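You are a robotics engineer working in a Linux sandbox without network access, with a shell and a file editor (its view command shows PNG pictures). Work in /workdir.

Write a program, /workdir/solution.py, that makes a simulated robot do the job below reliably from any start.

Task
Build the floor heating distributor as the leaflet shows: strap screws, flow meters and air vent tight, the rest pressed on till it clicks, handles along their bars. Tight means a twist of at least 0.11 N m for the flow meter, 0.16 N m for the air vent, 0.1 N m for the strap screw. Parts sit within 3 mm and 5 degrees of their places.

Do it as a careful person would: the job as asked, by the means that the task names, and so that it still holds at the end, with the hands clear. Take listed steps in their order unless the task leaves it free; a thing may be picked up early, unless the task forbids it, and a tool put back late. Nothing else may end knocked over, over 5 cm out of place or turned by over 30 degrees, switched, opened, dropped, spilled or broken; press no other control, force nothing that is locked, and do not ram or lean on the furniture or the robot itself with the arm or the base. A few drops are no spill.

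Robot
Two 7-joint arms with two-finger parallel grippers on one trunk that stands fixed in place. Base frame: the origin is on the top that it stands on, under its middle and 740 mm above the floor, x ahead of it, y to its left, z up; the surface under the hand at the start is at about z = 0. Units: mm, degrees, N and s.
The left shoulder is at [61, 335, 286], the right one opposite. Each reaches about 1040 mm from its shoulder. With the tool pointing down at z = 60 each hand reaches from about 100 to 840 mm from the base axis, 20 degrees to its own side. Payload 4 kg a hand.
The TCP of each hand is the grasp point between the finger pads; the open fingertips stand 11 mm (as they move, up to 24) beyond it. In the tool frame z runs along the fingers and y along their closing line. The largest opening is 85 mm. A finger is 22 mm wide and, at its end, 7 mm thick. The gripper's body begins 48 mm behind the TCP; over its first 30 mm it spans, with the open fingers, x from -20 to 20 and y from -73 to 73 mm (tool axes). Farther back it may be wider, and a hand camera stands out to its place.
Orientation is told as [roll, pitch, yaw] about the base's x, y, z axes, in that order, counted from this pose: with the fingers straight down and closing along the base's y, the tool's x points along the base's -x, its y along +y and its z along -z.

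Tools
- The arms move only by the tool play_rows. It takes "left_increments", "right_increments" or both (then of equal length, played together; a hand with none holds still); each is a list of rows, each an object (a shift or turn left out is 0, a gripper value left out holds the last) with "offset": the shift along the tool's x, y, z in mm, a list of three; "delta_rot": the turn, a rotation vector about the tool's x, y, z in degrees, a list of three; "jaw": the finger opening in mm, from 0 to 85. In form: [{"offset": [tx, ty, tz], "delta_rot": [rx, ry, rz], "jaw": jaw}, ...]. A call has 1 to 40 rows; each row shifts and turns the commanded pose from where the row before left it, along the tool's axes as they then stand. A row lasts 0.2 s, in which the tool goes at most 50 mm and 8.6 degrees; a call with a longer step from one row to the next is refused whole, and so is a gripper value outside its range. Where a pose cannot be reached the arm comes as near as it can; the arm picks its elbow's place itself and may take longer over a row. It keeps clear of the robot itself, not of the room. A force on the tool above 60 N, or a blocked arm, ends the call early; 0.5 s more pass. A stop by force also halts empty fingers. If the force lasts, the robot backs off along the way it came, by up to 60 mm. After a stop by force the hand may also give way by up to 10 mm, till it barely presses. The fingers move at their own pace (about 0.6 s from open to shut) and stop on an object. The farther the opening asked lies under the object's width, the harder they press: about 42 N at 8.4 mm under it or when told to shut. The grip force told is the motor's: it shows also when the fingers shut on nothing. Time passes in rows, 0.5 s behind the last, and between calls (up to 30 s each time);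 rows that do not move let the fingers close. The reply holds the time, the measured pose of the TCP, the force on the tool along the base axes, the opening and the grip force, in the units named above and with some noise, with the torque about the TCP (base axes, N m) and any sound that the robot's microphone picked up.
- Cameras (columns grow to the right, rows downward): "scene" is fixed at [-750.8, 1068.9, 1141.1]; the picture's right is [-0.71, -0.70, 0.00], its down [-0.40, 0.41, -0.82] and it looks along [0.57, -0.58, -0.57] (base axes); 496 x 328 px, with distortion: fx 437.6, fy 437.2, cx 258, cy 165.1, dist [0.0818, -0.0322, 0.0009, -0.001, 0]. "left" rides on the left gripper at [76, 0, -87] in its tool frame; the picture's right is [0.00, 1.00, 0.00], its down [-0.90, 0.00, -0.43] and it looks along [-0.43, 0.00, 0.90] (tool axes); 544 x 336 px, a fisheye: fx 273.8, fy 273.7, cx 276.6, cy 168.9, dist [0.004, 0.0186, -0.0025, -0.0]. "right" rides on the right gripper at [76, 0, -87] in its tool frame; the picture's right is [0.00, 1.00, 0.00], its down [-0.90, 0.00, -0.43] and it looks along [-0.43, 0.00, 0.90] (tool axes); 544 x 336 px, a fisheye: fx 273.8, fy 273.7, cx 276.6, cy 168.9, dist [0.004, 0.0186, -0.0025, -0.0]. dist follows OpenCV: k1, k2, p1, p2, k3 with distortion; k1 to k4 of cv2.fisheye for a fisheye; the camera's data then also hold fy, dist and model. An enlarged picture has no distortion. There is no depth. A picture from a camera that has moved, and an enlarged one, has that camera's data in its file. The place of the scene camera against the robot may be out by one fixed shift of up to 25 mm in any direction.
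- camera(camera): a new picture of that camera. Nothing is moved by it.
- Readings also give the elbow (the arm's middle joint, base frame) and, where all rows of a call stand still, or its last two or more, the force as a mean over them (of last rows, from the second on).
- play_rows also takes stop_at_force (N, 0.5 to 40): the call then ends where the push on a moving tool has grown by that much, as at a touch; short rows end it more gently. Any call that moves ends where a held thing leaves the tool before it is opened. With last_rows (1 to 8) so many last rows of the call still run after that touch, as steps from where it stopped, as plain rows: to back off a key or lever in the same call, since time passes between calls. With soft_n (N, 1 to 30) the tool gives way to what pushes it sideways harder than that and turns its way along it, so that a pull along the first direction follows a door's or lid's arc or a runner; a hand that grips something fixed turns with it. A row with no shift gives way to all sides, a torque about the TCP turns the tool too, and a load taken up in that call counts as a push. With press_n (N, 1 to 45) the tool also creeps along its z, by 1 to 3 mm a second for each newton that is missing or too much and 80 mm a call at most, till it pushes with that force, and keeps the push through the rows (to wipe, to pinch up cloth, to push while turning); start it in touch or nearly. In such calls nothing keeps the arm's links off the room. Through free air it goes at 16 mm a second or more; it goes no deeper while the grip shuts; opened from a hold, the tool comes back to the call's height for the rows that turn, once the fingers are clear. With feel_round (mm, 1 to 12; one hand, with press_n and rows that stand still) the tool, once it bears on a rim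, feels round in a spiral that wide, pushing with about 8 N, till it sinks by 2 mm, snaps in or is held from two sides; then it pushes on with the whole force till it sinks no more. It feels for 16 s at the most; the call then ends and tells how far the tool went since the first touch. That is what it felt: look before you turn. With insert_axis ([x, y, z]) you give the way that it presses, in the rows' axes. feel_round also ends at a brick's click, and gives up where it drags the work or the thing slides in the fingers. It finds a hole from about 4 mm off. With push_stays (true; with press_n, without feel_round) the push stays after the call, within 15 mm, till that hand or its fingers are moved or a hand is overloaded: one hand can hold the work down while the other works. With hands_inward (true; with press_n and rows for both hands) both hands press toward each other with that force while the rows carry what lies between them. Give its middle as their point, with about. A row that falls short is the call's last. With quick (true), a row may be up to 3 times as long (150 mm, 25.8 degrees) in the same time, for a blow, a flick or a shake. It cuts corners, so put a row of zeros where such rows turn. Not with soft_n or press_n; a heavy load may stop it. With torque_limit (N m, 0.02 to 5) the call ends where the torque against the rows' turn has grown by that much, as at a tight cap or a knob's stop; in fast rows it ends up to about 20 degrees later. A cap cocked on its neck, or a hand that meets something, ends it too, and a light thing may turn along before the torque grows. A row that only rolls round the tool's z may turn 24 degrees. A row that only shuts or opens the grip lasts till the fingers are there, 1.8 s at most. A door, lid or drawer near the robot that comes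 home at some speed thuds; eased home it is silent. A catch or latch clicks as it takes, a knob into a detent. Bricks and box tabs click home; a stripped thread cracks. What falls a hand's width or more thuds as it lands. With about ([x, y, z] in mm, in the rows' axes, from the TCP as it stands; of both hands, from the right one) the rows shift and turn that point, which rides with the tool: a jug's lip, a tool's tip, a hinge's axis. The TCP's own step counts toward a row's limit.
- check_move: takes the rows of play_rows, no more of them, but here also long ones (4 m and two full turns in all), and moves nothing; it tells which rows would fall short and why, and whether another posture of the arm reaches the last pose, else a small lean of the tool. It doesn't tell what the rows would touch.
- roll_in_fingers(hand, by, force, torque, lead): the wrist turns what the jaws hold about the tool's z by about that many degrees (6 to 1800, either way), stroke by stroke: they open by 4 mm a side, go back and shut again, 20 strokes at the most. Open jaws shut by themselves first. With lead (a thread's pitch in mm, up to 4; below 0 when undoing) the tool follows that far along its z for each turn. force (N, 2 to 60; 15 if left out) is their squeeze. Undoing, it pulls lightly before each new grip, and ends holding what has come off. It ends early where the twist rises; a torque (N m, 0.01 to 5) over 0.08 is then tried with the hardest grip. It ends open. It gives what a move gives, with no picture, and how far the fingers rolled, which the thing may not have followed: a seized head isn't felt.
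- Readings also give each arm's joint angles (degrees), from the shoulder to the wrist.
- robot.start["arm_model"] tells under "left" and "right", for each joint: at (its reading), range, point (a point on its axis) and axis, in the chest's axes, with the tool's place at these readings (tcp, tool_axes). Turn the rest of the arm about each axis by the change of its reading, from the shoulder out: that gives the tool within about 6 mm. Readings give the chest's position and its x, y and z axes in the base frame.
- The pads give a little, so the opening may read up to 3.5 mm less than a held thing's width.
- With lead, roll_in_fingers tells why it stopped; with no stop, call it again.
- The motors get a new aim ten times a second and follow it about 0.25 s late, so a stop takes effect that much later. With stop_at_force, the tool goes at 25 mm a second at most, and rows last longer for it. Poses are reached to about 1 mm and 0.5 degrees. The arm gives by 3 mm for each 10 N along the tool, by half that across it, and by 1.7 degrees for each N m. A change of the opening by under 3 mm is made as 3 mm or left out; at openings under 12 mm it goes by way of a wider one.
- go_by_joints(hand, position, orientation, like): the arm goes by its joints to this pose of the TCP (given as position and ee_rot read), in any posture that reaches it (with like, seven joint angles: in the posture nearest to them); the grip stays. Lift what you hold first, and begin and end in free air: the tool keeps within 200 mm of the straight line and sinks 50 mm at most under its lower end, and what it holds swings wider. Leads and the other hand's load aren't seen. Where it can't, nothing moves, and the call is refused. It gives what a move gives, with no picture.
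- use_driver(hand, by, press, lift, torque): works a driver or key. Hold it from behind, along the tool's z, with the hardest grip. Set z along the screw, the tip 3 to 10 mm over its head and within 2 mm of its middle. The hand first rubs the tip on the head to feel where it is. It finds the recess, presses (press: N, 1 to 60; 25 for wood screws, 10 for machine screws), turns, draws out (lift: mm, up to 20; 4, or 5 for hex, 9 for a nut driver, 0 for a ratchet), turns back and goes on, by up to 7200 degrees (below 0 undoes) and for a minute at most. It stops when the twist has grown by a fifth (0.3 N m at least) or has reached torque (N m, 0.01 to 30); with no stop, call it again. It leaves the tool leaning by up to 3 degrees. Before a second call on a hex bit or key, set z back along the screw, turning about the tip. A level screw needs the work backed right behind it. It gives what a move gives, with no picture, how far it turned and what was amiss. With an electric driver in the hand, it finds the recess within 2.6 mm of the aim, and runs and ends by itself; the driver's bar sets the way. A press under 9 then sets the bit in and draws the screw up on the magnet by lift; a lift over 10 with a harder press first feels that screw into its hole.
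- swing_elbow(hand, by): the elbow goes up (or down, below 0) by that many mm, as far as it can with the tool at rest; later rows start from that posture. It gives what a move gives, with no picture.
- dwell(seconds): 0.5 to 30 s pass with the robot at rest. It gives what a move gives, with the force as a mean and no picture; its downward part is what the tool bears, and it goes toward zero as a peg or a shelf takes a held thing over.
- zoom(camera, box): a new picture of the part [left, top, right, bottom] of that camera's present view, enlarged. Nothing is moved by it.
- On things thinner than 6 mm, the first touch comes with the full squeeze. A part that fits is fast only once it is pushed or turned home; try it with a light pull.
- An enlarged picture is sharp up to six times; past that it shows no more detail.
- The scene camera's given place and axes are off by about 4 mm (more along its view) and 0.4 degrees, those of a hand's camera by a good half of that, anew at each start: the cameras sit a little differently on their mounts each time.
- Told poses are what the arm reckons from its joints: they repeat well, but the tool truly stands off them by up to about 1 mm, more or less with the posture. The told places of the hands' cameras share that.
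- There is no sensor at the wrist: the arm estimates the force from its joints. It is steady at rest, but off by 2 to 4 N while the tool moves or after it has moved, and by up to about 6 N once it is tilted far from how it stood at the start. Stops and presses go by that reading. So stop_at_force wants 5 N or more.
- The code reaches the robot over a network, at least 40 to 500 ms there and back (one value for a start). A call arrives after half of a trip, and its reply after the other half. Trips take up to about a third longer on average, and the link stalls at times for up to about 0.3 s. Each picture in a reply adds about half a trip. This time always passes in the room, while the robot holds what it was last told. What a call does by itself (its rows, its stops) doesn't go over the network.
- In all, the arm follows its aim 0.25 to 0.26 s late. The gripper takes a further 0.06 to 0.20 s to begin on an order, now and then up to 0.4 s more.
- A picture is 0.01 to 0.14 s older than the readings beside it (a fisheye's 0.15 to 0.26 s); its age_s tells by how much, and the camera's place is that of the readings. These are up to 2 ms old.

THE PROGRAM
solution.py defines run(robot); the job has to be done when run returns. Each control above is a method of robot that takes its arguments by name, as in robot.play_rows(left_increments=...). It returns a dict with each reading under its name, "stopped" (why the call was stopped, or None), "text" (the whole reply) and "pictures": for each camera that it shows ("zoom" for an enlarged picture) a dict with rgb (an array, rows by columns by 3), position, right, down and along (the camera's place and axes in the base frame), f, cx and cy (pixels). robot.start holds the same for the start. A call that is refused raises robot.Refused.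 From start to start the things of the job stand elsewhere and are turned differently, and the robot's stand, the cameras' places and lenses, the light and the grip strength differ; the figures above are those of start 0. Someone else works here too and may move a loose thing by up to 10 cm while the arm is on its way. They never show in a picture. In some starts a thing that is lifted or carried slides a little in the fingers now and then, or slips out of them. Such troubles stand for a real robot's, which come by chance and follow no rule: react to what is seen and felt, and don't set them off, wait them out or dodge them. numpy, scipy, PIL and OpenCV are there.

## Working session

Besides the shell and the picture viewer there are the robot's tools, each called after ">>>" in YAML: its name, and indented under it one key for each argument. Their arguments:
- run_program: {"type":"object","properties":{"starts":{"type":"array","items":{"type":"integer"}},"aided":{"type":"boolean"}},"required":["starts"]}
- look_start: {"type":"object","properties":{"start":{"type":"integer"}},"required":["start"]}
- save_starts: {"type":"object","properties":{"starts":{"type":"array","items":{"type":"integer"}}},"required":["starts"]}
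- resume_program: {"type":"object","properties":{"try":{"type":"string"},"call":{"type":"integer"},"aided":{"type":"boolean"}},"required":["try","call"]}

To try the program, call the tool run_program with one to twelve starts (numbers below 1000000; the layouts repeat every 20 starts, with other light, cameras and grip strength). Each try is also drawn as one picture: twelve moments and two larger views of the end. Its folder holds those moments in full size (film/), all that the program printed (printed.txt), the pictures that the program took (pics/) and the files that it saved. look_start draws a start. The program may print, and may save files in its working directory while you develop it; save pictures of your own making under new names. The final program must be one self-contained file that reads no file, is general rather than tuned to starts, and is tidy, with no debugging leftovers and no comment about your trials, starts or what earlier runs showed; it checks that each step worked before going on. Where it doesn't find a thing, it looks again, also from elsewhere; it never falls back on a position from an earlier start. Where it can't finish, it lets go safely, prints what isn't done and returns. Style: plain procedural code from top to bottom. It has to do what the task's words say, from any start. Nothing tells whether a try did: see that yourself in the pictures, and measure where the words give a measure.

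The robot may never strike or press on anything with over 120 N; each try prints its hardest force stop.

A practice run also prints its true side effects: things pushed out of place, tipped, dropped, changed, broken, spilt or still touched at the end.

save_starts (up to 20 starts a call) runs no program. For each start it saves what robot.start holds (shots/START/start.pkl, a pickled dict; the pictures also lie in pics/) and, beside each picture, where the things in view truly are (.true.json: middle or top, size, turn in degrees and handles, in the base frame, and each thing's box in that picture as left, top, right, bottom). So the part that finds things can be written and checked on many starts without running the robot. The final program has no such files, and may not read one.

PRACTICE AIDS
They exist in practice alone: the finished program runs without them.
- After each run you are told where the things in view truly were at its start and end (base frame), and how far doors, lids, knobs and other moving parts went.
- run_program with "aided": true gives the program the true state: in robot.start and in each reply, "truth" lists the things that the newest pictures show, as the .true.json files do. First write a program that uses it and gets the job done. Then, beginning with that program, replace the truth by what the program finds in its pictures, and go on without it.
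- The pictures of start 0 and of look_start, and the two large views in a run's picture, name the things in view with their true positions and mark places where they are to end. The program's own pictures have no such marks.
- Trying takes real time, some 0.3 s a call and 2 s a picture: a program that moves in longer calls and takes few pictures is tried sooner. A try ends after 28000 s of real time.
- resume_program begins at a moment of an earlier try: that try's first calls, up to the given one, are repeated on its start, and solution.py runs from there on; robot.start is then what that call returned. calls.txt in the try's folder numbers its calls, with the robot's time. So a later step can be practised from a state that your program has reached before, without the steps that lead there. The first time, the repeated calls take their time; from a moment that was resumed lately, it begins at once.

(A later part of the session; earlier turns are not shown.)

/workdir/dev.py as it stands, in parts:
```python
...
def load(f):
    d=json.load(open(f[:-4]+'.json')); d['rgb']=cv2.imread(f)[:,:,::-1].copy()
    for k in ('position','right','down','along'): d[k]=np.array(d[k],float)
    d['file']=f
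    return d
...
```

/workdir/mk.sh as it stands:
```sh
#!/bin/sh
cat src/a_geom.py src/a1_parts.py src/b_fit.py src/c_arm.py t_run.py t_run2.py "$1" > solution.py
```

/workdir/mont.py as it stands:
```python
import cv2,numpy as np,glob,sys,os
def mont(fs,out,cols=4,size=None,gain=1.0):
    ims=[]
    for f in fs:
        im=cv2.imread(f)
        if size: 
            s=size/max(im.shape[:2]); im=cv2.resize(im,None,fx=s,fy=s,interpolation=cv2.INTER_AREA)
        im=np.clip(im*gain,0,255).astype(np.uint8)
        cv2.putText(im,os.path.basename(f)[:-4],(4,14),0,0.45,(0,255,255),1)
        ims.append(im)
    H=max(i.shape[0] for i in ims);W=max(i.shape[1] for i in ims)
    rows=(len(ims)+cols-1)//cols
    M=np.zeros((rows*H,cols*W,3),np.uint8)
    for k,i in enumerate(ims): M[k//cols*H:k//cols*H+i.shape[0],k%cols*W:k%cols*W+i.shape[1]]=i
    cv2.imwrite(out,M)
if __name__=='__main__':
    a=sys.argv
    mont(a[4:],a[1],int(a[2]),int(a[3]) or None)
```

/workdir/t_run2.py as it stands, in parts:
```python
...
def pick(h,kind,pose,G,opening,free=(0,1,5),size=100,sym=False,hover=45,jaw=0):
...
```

```bash
cd /workdir
python3 - <<'EOF'
import pickle,json,numpy as np
for s in range(20):
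    d=pickle.load(open(f'/workdir/shots/{s}/start.pkl','rb'))
    t=json.load(open(f'/workdir/shots/{s}/pics/000_left.true.json'))['things']
    near=sorted((round(min(np.hypot(x['centre'][0]-60,abs(x['centre'][1])-330),999)),x['name'][:12]) for x in t)[:2]
    far=max((round(np.hypot(x['centre'][0]-60,abs(x['centre'][1])-330)),x['name'][:12]) for x in t)
    print(s,d['left_position'],d['left_ee_rot'][2],d['right_position'],d['right_ee_rot'][2],d['chest position'],d['arm_model']['left']['point'][0],near,far,[(x['centre'],x['yaw'],x['tilt']) for x in t if 'bar' in x['name']])
EOF
```

```text
0 [402.2, 468.2, 319.4] 0.0 [374.6, -34.3, 318.9] 0.0 [-0.1, -0.0, 285.9] [60.0, 330.0, -128.3] [(162, 'strap screw'), (176, 'blue valve h')] (500, 'red valve ha') [([175.0, 99.0, 36.0], -61.0, 0), ([346.0, -275.0, 42.0], 0.0, 0)]
1 [427.1, 619.6, 291.7] 0.0 [375.2, 27.0, 274.4] 0.0 [-0.1, -0.2, 285.9] [60.0, 330.0, -128.3] [(103, 'flow meter'), (179, 'valve actuat')] (605, 'red valve ha') [([346.0, 395.0, 42.0], 0.0, 0), ([312.0, -6.0, 31.0], 177.0, 90)]
2 [485.1, 600.2, 279.5] 0.0 [375.8, 13.9, 377.3] 0.0 [0.0, 0.2, 285.9] [60.0, 330.0, -128.3] [(185, 'blue valve h'), (185, 'red valve ha')] (456, 'bracket stra') [([381.0, 390.0, 20.0], 160.0, 90), ([346.0, -175.0, 42.0], 0.0, 0)]
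3 [422.6, 560.1, 368.4] 0.0 [375.5, 26.0, 342.7] 0.2 [-0.2, -0.0, 285.9] [60.0, 330.0, -128.3] [(178, 'lock ring'), (219, 'valve actuat')] (551, 'bracket stra') [([324.0, 284.0, 42.0], 1.0, 0), ([346.0, -175.0, 42.0], 0.0, 0)]
4 [469.4, 602.4, 272.1] 0.1 [371.5, 58.5, 295.6] 0.0 [-0.0, 0.0, 285.8] [60.0, 330.0, -128.3] [(140, 'lock ring'), (153, 'lock ring')] (495, 'flow meter') [([348.0, 344.0, 26.0], -2.0, 65), ([346.0, -75.0, 42.0], 0.0, 0)]
5 [413.7, 200.7, 366.8] 0.0 [433.9, -152.3, 279.5] 0.0 [0.1, -0.0, 285.8] [60.0, 330.0, -128.3] [(143, 'valve actuat'), (192, 'flow meter')] (528, 'lock ring') [([346.0, 95.0, 42.0], 0.0, 0), ([346.0, -375.0, 42.0], 0.0, 0)]
6 [398.4, 463.8, 307.5] 0.1 [376.3, 8.6, 316.9] 0.0 [0.0, -0.1, 285.8] [60.0, 330.0, -128.3] [(99, 'flow meter'), (167, 'lock ring')] (525, 'flow meter') [([211.0, 453.0, 36.0], 1.0, 0), ([346.0, -75.0, 42.0], 0.0, 0)]
7 [424.4, 176.3, 327.5] 0.0 [409.3, -210.0, 358.7] 0.1 [0.1, 0.0, 285.8] [60.0, 330.0, -128.3] [(134, 'valve actuat'), (245, 'flow meter')] (530, 'lock ring') [([346.0, 95.0, 42.0], 0.0, 0), ([459.0, -413.0, 36.0], -170.0, 0)]
8 [361.4, 104.8, 346.7] 0.1 [460.8, -288.9, 270.8] 0.0 [0.1, -0.0, 285.9] [60.0, 330.0, -128.3] [(171, 'valve actuat'), (218, 'strap screw')] (539, 'lock ring') [([203.0, -60.0, 36.0], -100.0, 0), ([346.0, -375.0, 42.0], 0.0, 0)]
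9 [373.4, 268.0, 331.7] 0.1 [433.9, -151.5, 345.8] 0.0 [0.1, -0.1, 285.9] [60.0, 330.0, -128.3] [(99, 'valve actuat'), (184, 'red valve ha')] (562, 'flow meter') [([346.0, 95.0, 42.0], 0.0, 0), ([346.0, -375.0, 42.0], 0.0, 0)]
10 [384.7, 487.2, 325.4] 0.0 [374.1, 34.2, 325.4] 0.0 [-0.0, 0.2, 285.8] [60.0, 330.0, -128.3] [(99, 'valve actuat'), (180, 'flow meter')] (524, 'flow meter') [([346.0, 195.0, 42.0], 0.0, 0), ([346.0, -275.0, 42.0], 0.0, 0)]
11 [427.1, 169.5, 326.4] 0.0 [444.5, -120.2, 271.5] -0.1 [0.1, 0.1, 285.8] [60.0, 330.0, -128.3] [(124, 'red valve ha'), (133, 'blue valve h')] (583, 'lock ring') [([346.0, 95.0, 42.0], 0.0, 0), ([346.0, -375.0, 42.0], 0.0, 0)]
12 [438.5, 138.4, 341.5] 0.1 [412.1, -205.8, 369.9] 0.0 [0.3, 0.1, 285.8] [60.0, 330.0, -128.3] [(120, 'valve actuat'), (134, 'blue valve h')] (571, 'strap screw') [([346.0, 95.0, 42.0], 0.0, 0), ([346.0, -375.0, 42.0], 0.0, 0)]
13 [518.5, 510.6, 293.1] 0.0 [375.6, -19.4, 326.5] 0.0 [0.0, 0.0, 285.8] [60.0, 330.0, -128.3] [(104, 'red valve ha'), (118, 'lock ring')] (501, 'lock ring') [([346.0, 195.0, 42.0], 0.0, 0), ([380.0, -329.0, 36.0], 173.0, 0)]
14 [394.0, 238.1, 346.0] 0.1 [456.0, -56.0, 368.8] 0.1 [0.2, 0.1, 285.9] [60.0, 330.0, -128.3] [(92, 'strap screw'), (150, 'valve actuat')] (506, 'bracket stra') [([346.0, 95.0, 42.0], 0.0, 0), ([346.0, -375.0, 42.0], 0.0, 0)]
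15 [401.1, 502.6, 336.4] 0.1 [373.9, 36.0, 301.3] 0.0 [-0.0, -0.1, 285.7] [60.0, 330.0, -128.3] [(172, 'lock ring'), (186, 'valve actuat')] (561, 'lock ring') [([346.0, 395.0, 42.0], 0.0, 0), ([346.0, -75.0, 42.0], 0.0, 0)]
16 [411.7, 467.4, 288.7] 0.1 [372.0, 56.7, 273.6] 0.0 [-0.2, -0.1, 285.9] [60.0, 330.0, -128.3] [(98, 'red valve ha'), (112, 'flow meter')] (613, 'strap screw') [([346.0, 295.0, 42.0], 0.0, 0), ([346.0, -175.0, 42.0], 0.0, 0)]
17 [488.1, 538.2, 318.9] 0.0 [371.3, 63.9, 293.4] 0.0 [0.1, -0.1, 285.7] [60.0, 330.0, -128.3] [(144, 'blue valve h'), (198, 'flow meter')] (585, 'bracket stra') [([346.0, 295.0, 42.0], 0.0, 0), ([346.0, -175.0, 42.0], 0.0, 0)]
18 [506.8, 413.9, 284.5] 0.1 [367.7, -80.0, 346.2] 0.0 [-0.0, 0.2, 285.8] [60.0, 330.0, -128.3] [(108, 'strap screw'), (165, 'lock ring')] (542, 'flow meter') [([346.0, 195.0, 42.0], 0.0, 0), ([346.0, -275.0, 42.0], 0.0, 0)]
19 [395.6, 373.5, 292.5] 0.1 [373.9, 42.0, 342.4] 0.0 [-0.1, 0.0, 285.8] [60.0, 330.0, -128.3] [(110, 'blue valve h'), (118, 'valve actuat')] (469, 'bracket stra') [([346.0, 245.0, 42.0], 0.0, 0), ([346.0, -225.0, 42.0], 0.0, 0)]
```

```bash
cd /workdir; ls; wc -l src/*.py t_run.py t_run2.py dev.py dv.py mont.py mk.sh
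```

```text
dev.py
dv.py
lib0.py
mk.sh
mont.py
pics
runs
shots
solution.py
src
start0
t_cal.py
t_run.py
t_run2.py
t_shape1.py
t_shape2.py
t_shape3.py
tmp
    0 src/a0_head.py
   61 src/a1_parts.py
  121 src/a_geom.py
  108 src/b_fit.py
   80 src/c_arm.py
   62 t_run.py
  136 t_run2.py
   30 dev.py
   53 dv.py
   18 mont.py
    2 mk.sh
  671 total
```

```bash
cd /workdir; cat src/a_geom.py src/a1_parts.py
```

```text
import itertools

import cv2
import numpy as np
from scipy.spatial import ConvexHull
from scipy.spatial.transform import Rotation

X, Y, Z = np.eye(3)


# ---------------------------------------------------------------- poses (4 x 4 matrices, mm)

def unit(v):
    return v / np.maximum(np.linalg.norm(v, axis=-1, keepdims=True), 1e-9)


def shift(x=0.0, y=0.0, z=0.0):
    pose = np.eye(4)
    pose[:3, 3] = x, y, z
    return pose


def turn(axis, degrees):
    pose = np.eye(4)
    pose[:3, :3] = Rotation.from_rotvec(np.multiply(axis, degrees), degrees=True).as_matrix()
    return pose


def apply(pose, points):
    return np.asarray(points, float) @ pose[:3, :3].T + pose[:3, 3]


def inverse(pose):
    return np.linalg.inv(pose)


def rotvec(matrix):
    return Rotation.from_matrix(matrix[:3, :3]).as_rotvec(degrees=True)


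def angle_between(a, b):
    return np.degrees(np.arccos(np.clip(unit(a) @ unit(b), -1, 1)))


def heading(v):
    return np.degrees(np.arctan2(v[1], v[0]))


def wrap(degrees, period=360):
    return (degrees + period / 2) % period - period / 2


# ---------------------------------------------------------------- shapes, as lists of convex pieces

def piece(points, colour):
    """A convex piece: its corners, its planes, and its edges with the normals of the two faces."""
    points = np.asarray(points, float)
    hull = ConvexHull(points)
    edges = []
    for face, corners in enumerate(hull.simplices):
        for k, other in enumerate(hull.neighbors[face]):
            normals = hull.equations[[face, other], :3]
            if face < other and normals[0] @ normals[1] < 0.9999:
                edges.append([*points[np.delete(corners, k)], *normals])
    return {'corners': points[hull.vertices], 'planes': np.unique(hull.equations.round(5), axis=0),
            'edges': np.array(edges), 'colour': colour}


def box(xs, ys, zs, colour, bevel=None):
    """A box; a bevel (inset, rise) adds a narrowing top."""
    points = list(itertools.product(xs, ys, zs))
    if bevel:
        inset = np.array([bevel[0], -bevel[0]])
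        points += itertools.product(np.sort(xs) + inset, np.sort(ys) + inset, [max(zs) + bevel[1]])
    return piece(points, colour)


def lathe(profile, colour, sides=24, at=np.eye(4)):
    """A body turned about z from (z, radius) pairs; six sides make a hexagon."""
    angles = np.arange(sides) * 2 * np.pi / sides
    return piece(apply(at, [(r * np.cos(a), r * np.sin(a), z) for z, r in profile for a in angles]), colour)


def disc(radius, z, colour, at=np.eye(4)):
    return lathe([(z - 0.02, radius), (z + 0.02, radius)], colour, at=at)


def moved(shape, pose):
    return [piece(apply(pose, p['corners']), p['colour']) for p in shape]


def hidden(shape, points, eye):
    """Which of the points a shape hides from the eye (all in the shape's frame)."""
    rays = points - eye
    length = np.linalg.norm(rays, axis=1)
    out = np.zeros(len(points), bool)
    for p in shape:
        height = p['planes'][:, :3] @ eye + p['planes'][:, 3] + 0.01
        slope = rays @ p['planes'][:, :3].T
        cross = -height / np.where(np.abs(slope) < 1e-9, 1e-9, slope)
        enter = np.where(slope < 0, cross, 0).max(1)
        leave = np.where(slope >= 0, cross, 9).min(1)
        out |= (np.minimum(leave, 1) - enter) * length > (0.01 if len(p['planes']) and p['colour'] == 'hole' else 0.25)
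    return out


def outline(shape, eye, spacing):
    """Points on the edges that the eye sees, with the edges' directions (in the shape's frame)."""
    a, b, n1, n2 = np.concatenate([p['edges'] for p in shape]).transpose(1, 0, 2)
    view = unit(eye - (a + b) / 2)
    face1, face2 = (n1 * view).sum(1), (n2 * view).sum(1)
    crease = ((n1 * n2).sum(1) < 0.87) & (np.minimum(face1, face2) > 0.12)
    keep = crease | ((face1 > 0) != (face2 > 0))
    a, b = a[keep], b[keep]
    ends = np.r_[0, np.cumsum(np.linalg.norm(b - a, axis=1))]
    along = np.arange(spacing / 2, ends[-1], spacing)
    k = np.searchsorted(ends, along) - 1
    way = unit(b - a)[k]
    points = a[k] + way * (along - ends[k])[:, None]
    seen = ~hidden(shape, points, eye)
    return points[seen], way[seen]


# ---------------------------------------------------------------- the parts, each in its own frame (z up as fitted)

def plate_shape():
    shape = [box((-95, 95), (-170, 170), (0, 12), 'plate')]
    for y in (-92, 92):
        shape += [box((-78, 78), (y - 8, y + 8), (12, 42), 'steel'), disc(2.9, 74.6, 'black', shift(0, y, 0)),
                  box((-14, 14), (y - 9.4, y + 9.4), (42, 74.6), 'steel')]
        for s in (-1, 1):
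            shape += [box((s * 14, s * 34.3), (y - 8, y + 8), (42, 70.4), 'steel', (2.8, 3.3)),
                      box((s * 69.6, s * 78), (y - 8, y + 8), (42, 57.4), 'steel', (2.8, 3.3)),
                      box((-14, 14), (y + s * 9.6, y + s * 15.6), (66, 77.9), 'steel', (1.7, 2.1))]
    return shape


def bar_shape(label, port):
    """The origin is in the middle of the section at the middle port; the ball valve is toward -x."""
    section = [(sy * y, sz * z) for sy in (-1, 1) for sz in (-1, 1) for y, z in ((17, 15), (16, 16))]
    level = turn(Y, 90) @ turn(Z, 30)
    shape = [piece([(x, y, z) for x in (-121, 145) for y, z in section], 'steel'),
             lathe([(16, 6.7), (24.8, 6.7), (26, 5.5)], 'brass', at=shift(128)),
             lathe([(0, 9), (25, 9)], 'steel', at=shift(-142)),
             box((-145.8, -138.2), (-3.8, 3.8), (25, 31.2), 'brass', (1.2, 1.8)),
             lathe([(-130, 19), (-121, 19)], 'brass', 6, level), lathe([(-154, 16), (-130, 16)], 'steel', at=level),
             lathe([(-164, 19), (-154, 19)], 'steel', 6, level)]
    for s in (-1, 1):
        shape += [box((s * 79.8, s * 82.8), (-20, 20), (-19.4, 14.5), 'steel'),
                  box((-72, 72), (s * 16.8, s * 17.1), (-4, 4), label)]
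    for x in (-50, 0, 50):
        shape += [lathe(port, 'brass', at=shift(x)), lathe([(-39.2, 10.4), (-16, 10.4)], 'brass', at=shift(x))]
    return shape


def handle_shape(colour):
    wing = ((8.9, 3.3), (26.5, 8.4), (26.5, 21), (15, 21), (8.9, 14))
    return [box((-8.9, 8.9), (-8.9, 8.9), (0, 14), colour)] + [
        piece([(s * x, y, z) for x, z in wing for y in (-3, 3)], colour) for s in (-1, 1)]


SHAPES = {
    'plate': plate_shape(),
    'flow bar': bar_shape('red', [(16, 6), (25.3, 6), (26.5, 4.8)]),
    'return bar': bar_shape('blue', [(16, 14.7), (23.8, 14.7), (25, 13.5)]),
    'strap': [box((-9, 9), (-73, 73), (10.7, 14.9), 'steel'), disc(3.35, 14.9, 'any')] + [
        box((-9, 9), (s * 69.7, s * 73), (0, 10.7), 'steel') for s in (-1, 1)],
    'screw': [lathe([(0, 2.2), (1, 2.9), (16, 2.9)], 'steel'), lathe([(16, 5.4), (19, 5.4), (20, 3.8)], 'steel')],
    'flow meter': [lathe([(0, 12.7), (12.2, 12.7)], 'brass', 6, turn(Z, 30)),
                   lathe([(12.2, 10), (24, 10), (27, 7.6)], 'black'), lathe([(27, 7.5), (58, 7.5), (61, 5)], 'white'),
                   lathe([(51, 7.6), (54, 7.6)], 'red')],
    'lock ring': [lathe([(0, 14.6), (15, 14.6)], 'red'), disc(11.2, 15, 'any'), disc(11.2, 0, 'any')],
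    'actuator': [lathe([(0, 19), (11, 19)], 'grey'), lathe([(11, 20), (42.7, 20), (48, 17)], 'white'),
                 lathe([(48, 11), (52, 11)], 'blue')],
    'thermometer': [lathe([(0, 12.5), (12, 12.5)], 'black'), lathe([(12, 19), (26.5, 19)], 'steel'),
                    disc(18.7, 26.5, 'white')],
    'air vent': [lathe([(0, 14), (12, 14)], 'brass', 6, turn(Z, 30)), lathe([(12, 16), (43, 16), (47, 13.2)], 'brass'),
                 lathe([(47, 3.5), (53, 3.5)], 'brass')],
    'cap': [lathe([(0, 6.5), (14, 6.5)], 'black')],
    'red handle': handle_shape('red'),
    'blue handle': handle_shape('blue'),
}
```

```bash
cd /workdir; cat src/b_fit.py src/c_arm.py
```

```text
# ---------------------------------------------------------------- pictures and fitting shapes to them

def project(view, points):
    """Pixels of base-frame points in an enlarged picture."""
    q = apply(inverse(view['pose']), points)
    return view['centre'] + view['f'] * q[..., :2] / np.maximum(q[..., 2:], 1.0)


def on_plane(view, pixels, z):
    """Where the rays through these pixels meet the level z."""
    rays = np.c_[(np.atleast_2d(pixels) - view['centre']) / view['f'], np.ones(len(np.atleast_2d(pixels)))]
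    rays = rays @ view['pose'][:3, :3].T
    eye = view['pose'][:3, 3]
    return eye + rays * ((z - eye[2]) / np.minimum(rays[:, 2], -0.05))[:, None]


def sample(image, pixels, outside=0):
    """The image's values at pixels of any array shape."""
    flat = pixels.reshape(-1, 2).astype(np.float32)
    rows = -(-len(flat) // 4096) or 1
    grid = np.resize(flat, (rows, 4096, 2)) if len(flat) else np.zeros((1, 4096, 2), np.float32)
    values = cv2.remap(image, grid, None, cv2.INTER_LINEAR, borderValue=(outside,) * 4)
    return values.reshape(-1, *image.shape[2:])[:len(flat)].reshape(pixels.shape[:-1] + image.shape[2:])


def gradients(rgb):
    """Gradients of the logarithms of brightness and of two colour ratios; colour counts more than shade."""
    r, g, b = np.log(cv2.GaussianBlur(rgb.astype(np.float32), (0, 0), 1.1) + 14).transpose(2, 0, 1)
    planes = np.dstack([(r + g + b) / 3, 1.8 * (r - g), 1.8 * (g - b)])
    return [cv2.Sobel(planes, -1, dx, 1 - dx, scale=0.125) for dx in (1, 0)]


def edge_search(view, shape, pose, reach, count):
    """For points on the shape's outline: the picture's strongest edges across it, within reach (mm)."""
    eye = apply(inverse(pose), view['pose'][:3, 3])
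    corners = np.concatenate([p['corners'] for p in shape])
    scale = view['f'] / np.linalg.norm(corners.mean(0) - eye)
    points, way = outline(shape, eye, max(2.5 / scale, np.ptp(corners, axis=0).sum() * 4 / count))
    points, way = apply(pose, points), way @ pose[:3, :3].T
    pixels = project(view, points)
    tangent = project(view, points + 0.1 * way) - pixels
    free = (sample(view['free'], pixels) > 0.99) & (np.linalg.norm(tangent, axis=1) > 0.02 * scale)
    share = free.mean() if len(free) else 0.0
    points, pixels, tangent = points[free], pixels[free], unit(tangent[free])
    normal = tangent[:, ::-1] * [1, -1]
    steps = np.arange(-int(reach * scale) - 3, int(reach * scale) + 4)
    line = pixels[:, None] + steps[:, None] * normal[:, None]
    gx, gy = (sample(g, line) for g in view['gradients'])
    across = np.linalg.norm(gx * normal[:, None, :1] + gy * normal[:, None, 1:], axis=2)
    along = np.linalg.norm(gx * tangent[:, None, :1] + gy * tangent[:, None, 1:], axis=2)
    before, here, after = across[:, :-2], across[:, 1:-1], across[:, 2:]
    power = np.maximum(here - 1.5 * along[:, 1:-1], 0) * (here >= before) * (here > after)
    offset = steps[1:-1] + 0.5 * (before - after) / np.minimum(before - 2 * here + after, -1e-6)
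    best = np.argsort(-power, axis=1)[:, :5]
    power, offset = np.take_along_axis(power, best, 1), np.take_along_axis(offset, best, 1)
    return {'points': points, 'pixels': pixels, 'normal': normal, 'scale': scale, 'share': share,
            'offset': np.clip(offset, steps[0], steps[-1]), 'strength': power ** 2 / (power ** 2 + 0.035 ** 2)}


def twisted(frame, twist):
    """The base-frame motion that shifts by twist[:3] and turns by twist[3:] (degrees) in this frame."""
    return frame @ shift(*twist[:3]) @ turn(twist[3:], 1) @ inverse(frame)


def solve_edges(found, slopes, reach, stiffness):
    """The change of the unknowns that lays most outline points on edges, sought with a narrowing window."""
    offset = np.concatenate([f['offset'] / f['scale'] for f in found])
    strength = np.concatenate([f['strength'] for f in found])
    pixel = np.concatenate([np.full(len(f['offset']), 1 / f['scale']) for f in found])
    slopes = np.concatenate(slopes)
    change = np.zeros(slopes.shape[1])
    for width in reach * np.geomspace(0.6, 0.15, 9):
        miss = offset - (slopes @ change)[:, None]
        pull = strength * np.exp(-0.5 * (miss / np.maximum(width, 0.8 * pixel)[:, None]) ** 2)
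        pull /= pull.sum(1, keepdims=True) + 0.25
        normal_matrix = slopes.T @ (slopes * pull.sum(1)[:, None]) + np.diag(stiffness)
        change += np.linalg.solve(normal_matrix, slopes.T @ (pull * miss).sum(1) - stiffness * change)
    return change


def edge_slopes(view, found, motions):
    """How far (mm) each small motion carries the outline points across their edges."""
    return np.stack([((project(view, apply(m, found['points'])) - found['pixels']) * found['normal']).sum(1)
                     for m in motions], axis=1) / found['scale']


def edge_score(found):
    """The share of outline points that lie on an edge."""
    hits = [(f['strength'] * (np.abs(f['offset']) < max(1.6, 0.45 * f['scale']))).max(1, initial=0) for f in found]
    return np.concatenate(hits).sum() / max(sum(map(len, hits)), 20)


def fit(views, shape, pose, free, reaches=(4, 2, 1), axes=np.eye(4), count=400):
    """Moves a shape till its outline lies on the views' edges; returns its pose and the score.

    free lists what may change: 0 to 2 are shifts along, 3 to 5 turns about the given axes."""
    for reach in reaches:
        frame = shift(*apply(pose, np.concatenate([p['corners'] for p in shape]).mean(0)))
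        frame[:3, :3] = axes[:3, :3]
        motions = [twisted(frame, 0.1 * np.eye(6)[k]) for k in free]
        found = [edge_search(view, shape, pose, reach, count) for view in views]
        slopes = [10 * edge_slopes(view, f, motions) for view, f in zip(views, found)]
        twist = np.zeros(6)
        twist[list(free)] = solve_edges(found, slopes, reach, np.where(np.array(free) < 3, 0.3, 0.02))
        pose = twisted(frame, twist) @ pose
    return pose, edge_score([edge_search(view, shape, pose, 0.6, count) for view in views])


# ---------------------------------------------------------------- the arms' kinematics

def arm_pose(hand, joints):
    """The tool's pose at these joint angles, and each joint's point and axis."""
    model = STATE['model'][hand]
    pose, points, axes = shift(*STATE['chest']), [], []
    for point, axis, angle in zip(model['point'], model['axis'], np.radians(joints - model['at'])):
        points.append(pose[:3, :3] @ point + pose[:3, 3])
        axes.append(pose[:3, :3] @ axis)
        step = np.eye(4)
        step[:3, :3] = cv2.Rodrigues(axis * angle)[0]
        step[:3, 3] = point - step[:3, :3] @ point
        pose = pose @ step
    return pose @ model['tool'], np.array(points), np.array(axes)


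def follow(hand, joints, goal, steps=3, weights=np.ones(7)):
    """The joint angles that reach the goal with the least change, or None."""
    for _ in range(steps):
        pose, points, axes = arm_pose(hand, joints)
        error = np.r_[(goal[:3, 3] - pose[:3, 3]) / 300, cv2.Rodrigues(goal[:3, :3] @ pose[:3, :3].T)[0].ravel()]
        if np.linalg.norm(error) < 0.002:
            return joints
        jacobian = np.r_[np.cross(axes, pose[:3, 3] - points).T / 300, axes.T] * weights
        change = weights * (jacobian.T @ np.linalg.solve(jacobian @ jacobian.T + 1e-3 * np.eye(6), error))
        joints = joints + np.degrees(change) * min(1, 0.6 / np.abs(change).max())
    return joints if np.linalg.norm(error) < 0.02 else None


def joint_room(hand, joints):
    """Degrees left to the nearest joint limit; the elbow needs least."""
    low, high = STATE['model'][hand]['range'].T
    return (np.minimum(joints - low, high - joints) * [1, 1, 1, 3, 1.5, 1.5, 0.7]).min()


def postures(hand, goal):
    """Elbow-up postures that reach the goal clear of the joint limits, the plainest first."""
    shoulder = STATE['chest'] + STATE['model'][hand]['point'][1]
    reach = apply(goal, [0, 0, -WRIST]) - shoulder
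    span = np.linalg.norm(reach)
    if not 255 < span < 722:
        return
    elbow = 180 - np.degrees(np.arccos((UPPER_ARM ** 2 + FOREARM ** 2 - span ** 2) / (2 * UPPER_ARM * FOREARM)))
    lean = angle_between(reach, Z) - np.degrees(np.arcsin(FOREARM * np.sin(np.radians(elbow)) / span))
    for swivel, (roll, bend) in itertools.product((0, 35, -35), ((0, 50), (0, -50), (90, 50), (-90, 50))):
        joints = np.array([-SIDE[hand] * heading(reach), lean, swivel, elbow, roll, bend, 0.0])
        pose, _, axes = arm_pose(hand, joints)
        joints[6] = rotvec(goal @ inverse(pose)) @ axes[6]
        joints = follow(hand, joints, goal, 25, np.array([1, 1, 0, 1, 1, 1, 1.0]))
        if joints is not None:
            joints = wrap(joints)
            if joint_room(hand, joints) > 10 and abs(joints[4]) < 125 and abs(joints[1]) < 95:
                yield joints


def between(start, goal, extra_turn=0, step=40.0, turn_step=8.0):
    """Poses along the straight way; the tool spins about its own z, by extra_turn more if asked."""
    tip = np.cross(start[:3, 2], goal[:3, 2])
    tip = unit(tip) * angle_between(start[:3, 2], goal[:3, 2])
    spin = rotvec(inverse(turn(tip, 1) @ start) @ goal)[2] + extra_turn
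    way = goal[:3, 3] - start[:3, 3]
    count = int(max(np.linalg.norm(way) / step, np.hypot(np.linalg.norm(tip), spin) / turn_step)) + 1
    poses = []
    for share in np.arange(1, count + 1) / count:
        poses.append(turn(tip, share) @ start @ turn(Z, spin * share))
        poses[-1][:3, 3] = start[:3, 3] + way * share
    return poses


def rehearse(hand, joints, poses, room=6):
    """The joint angles along these poses, or None where a joint would come near its limit."""
    least, track = min(room, joint_room(hand, joints) - 1), []
    for pose in poses:
        joints = follow(hand, joints, pose, 6)
        if joints is None or joint_room(hand, joints) < least:
            return None
        track.append(joints)
    return track
```

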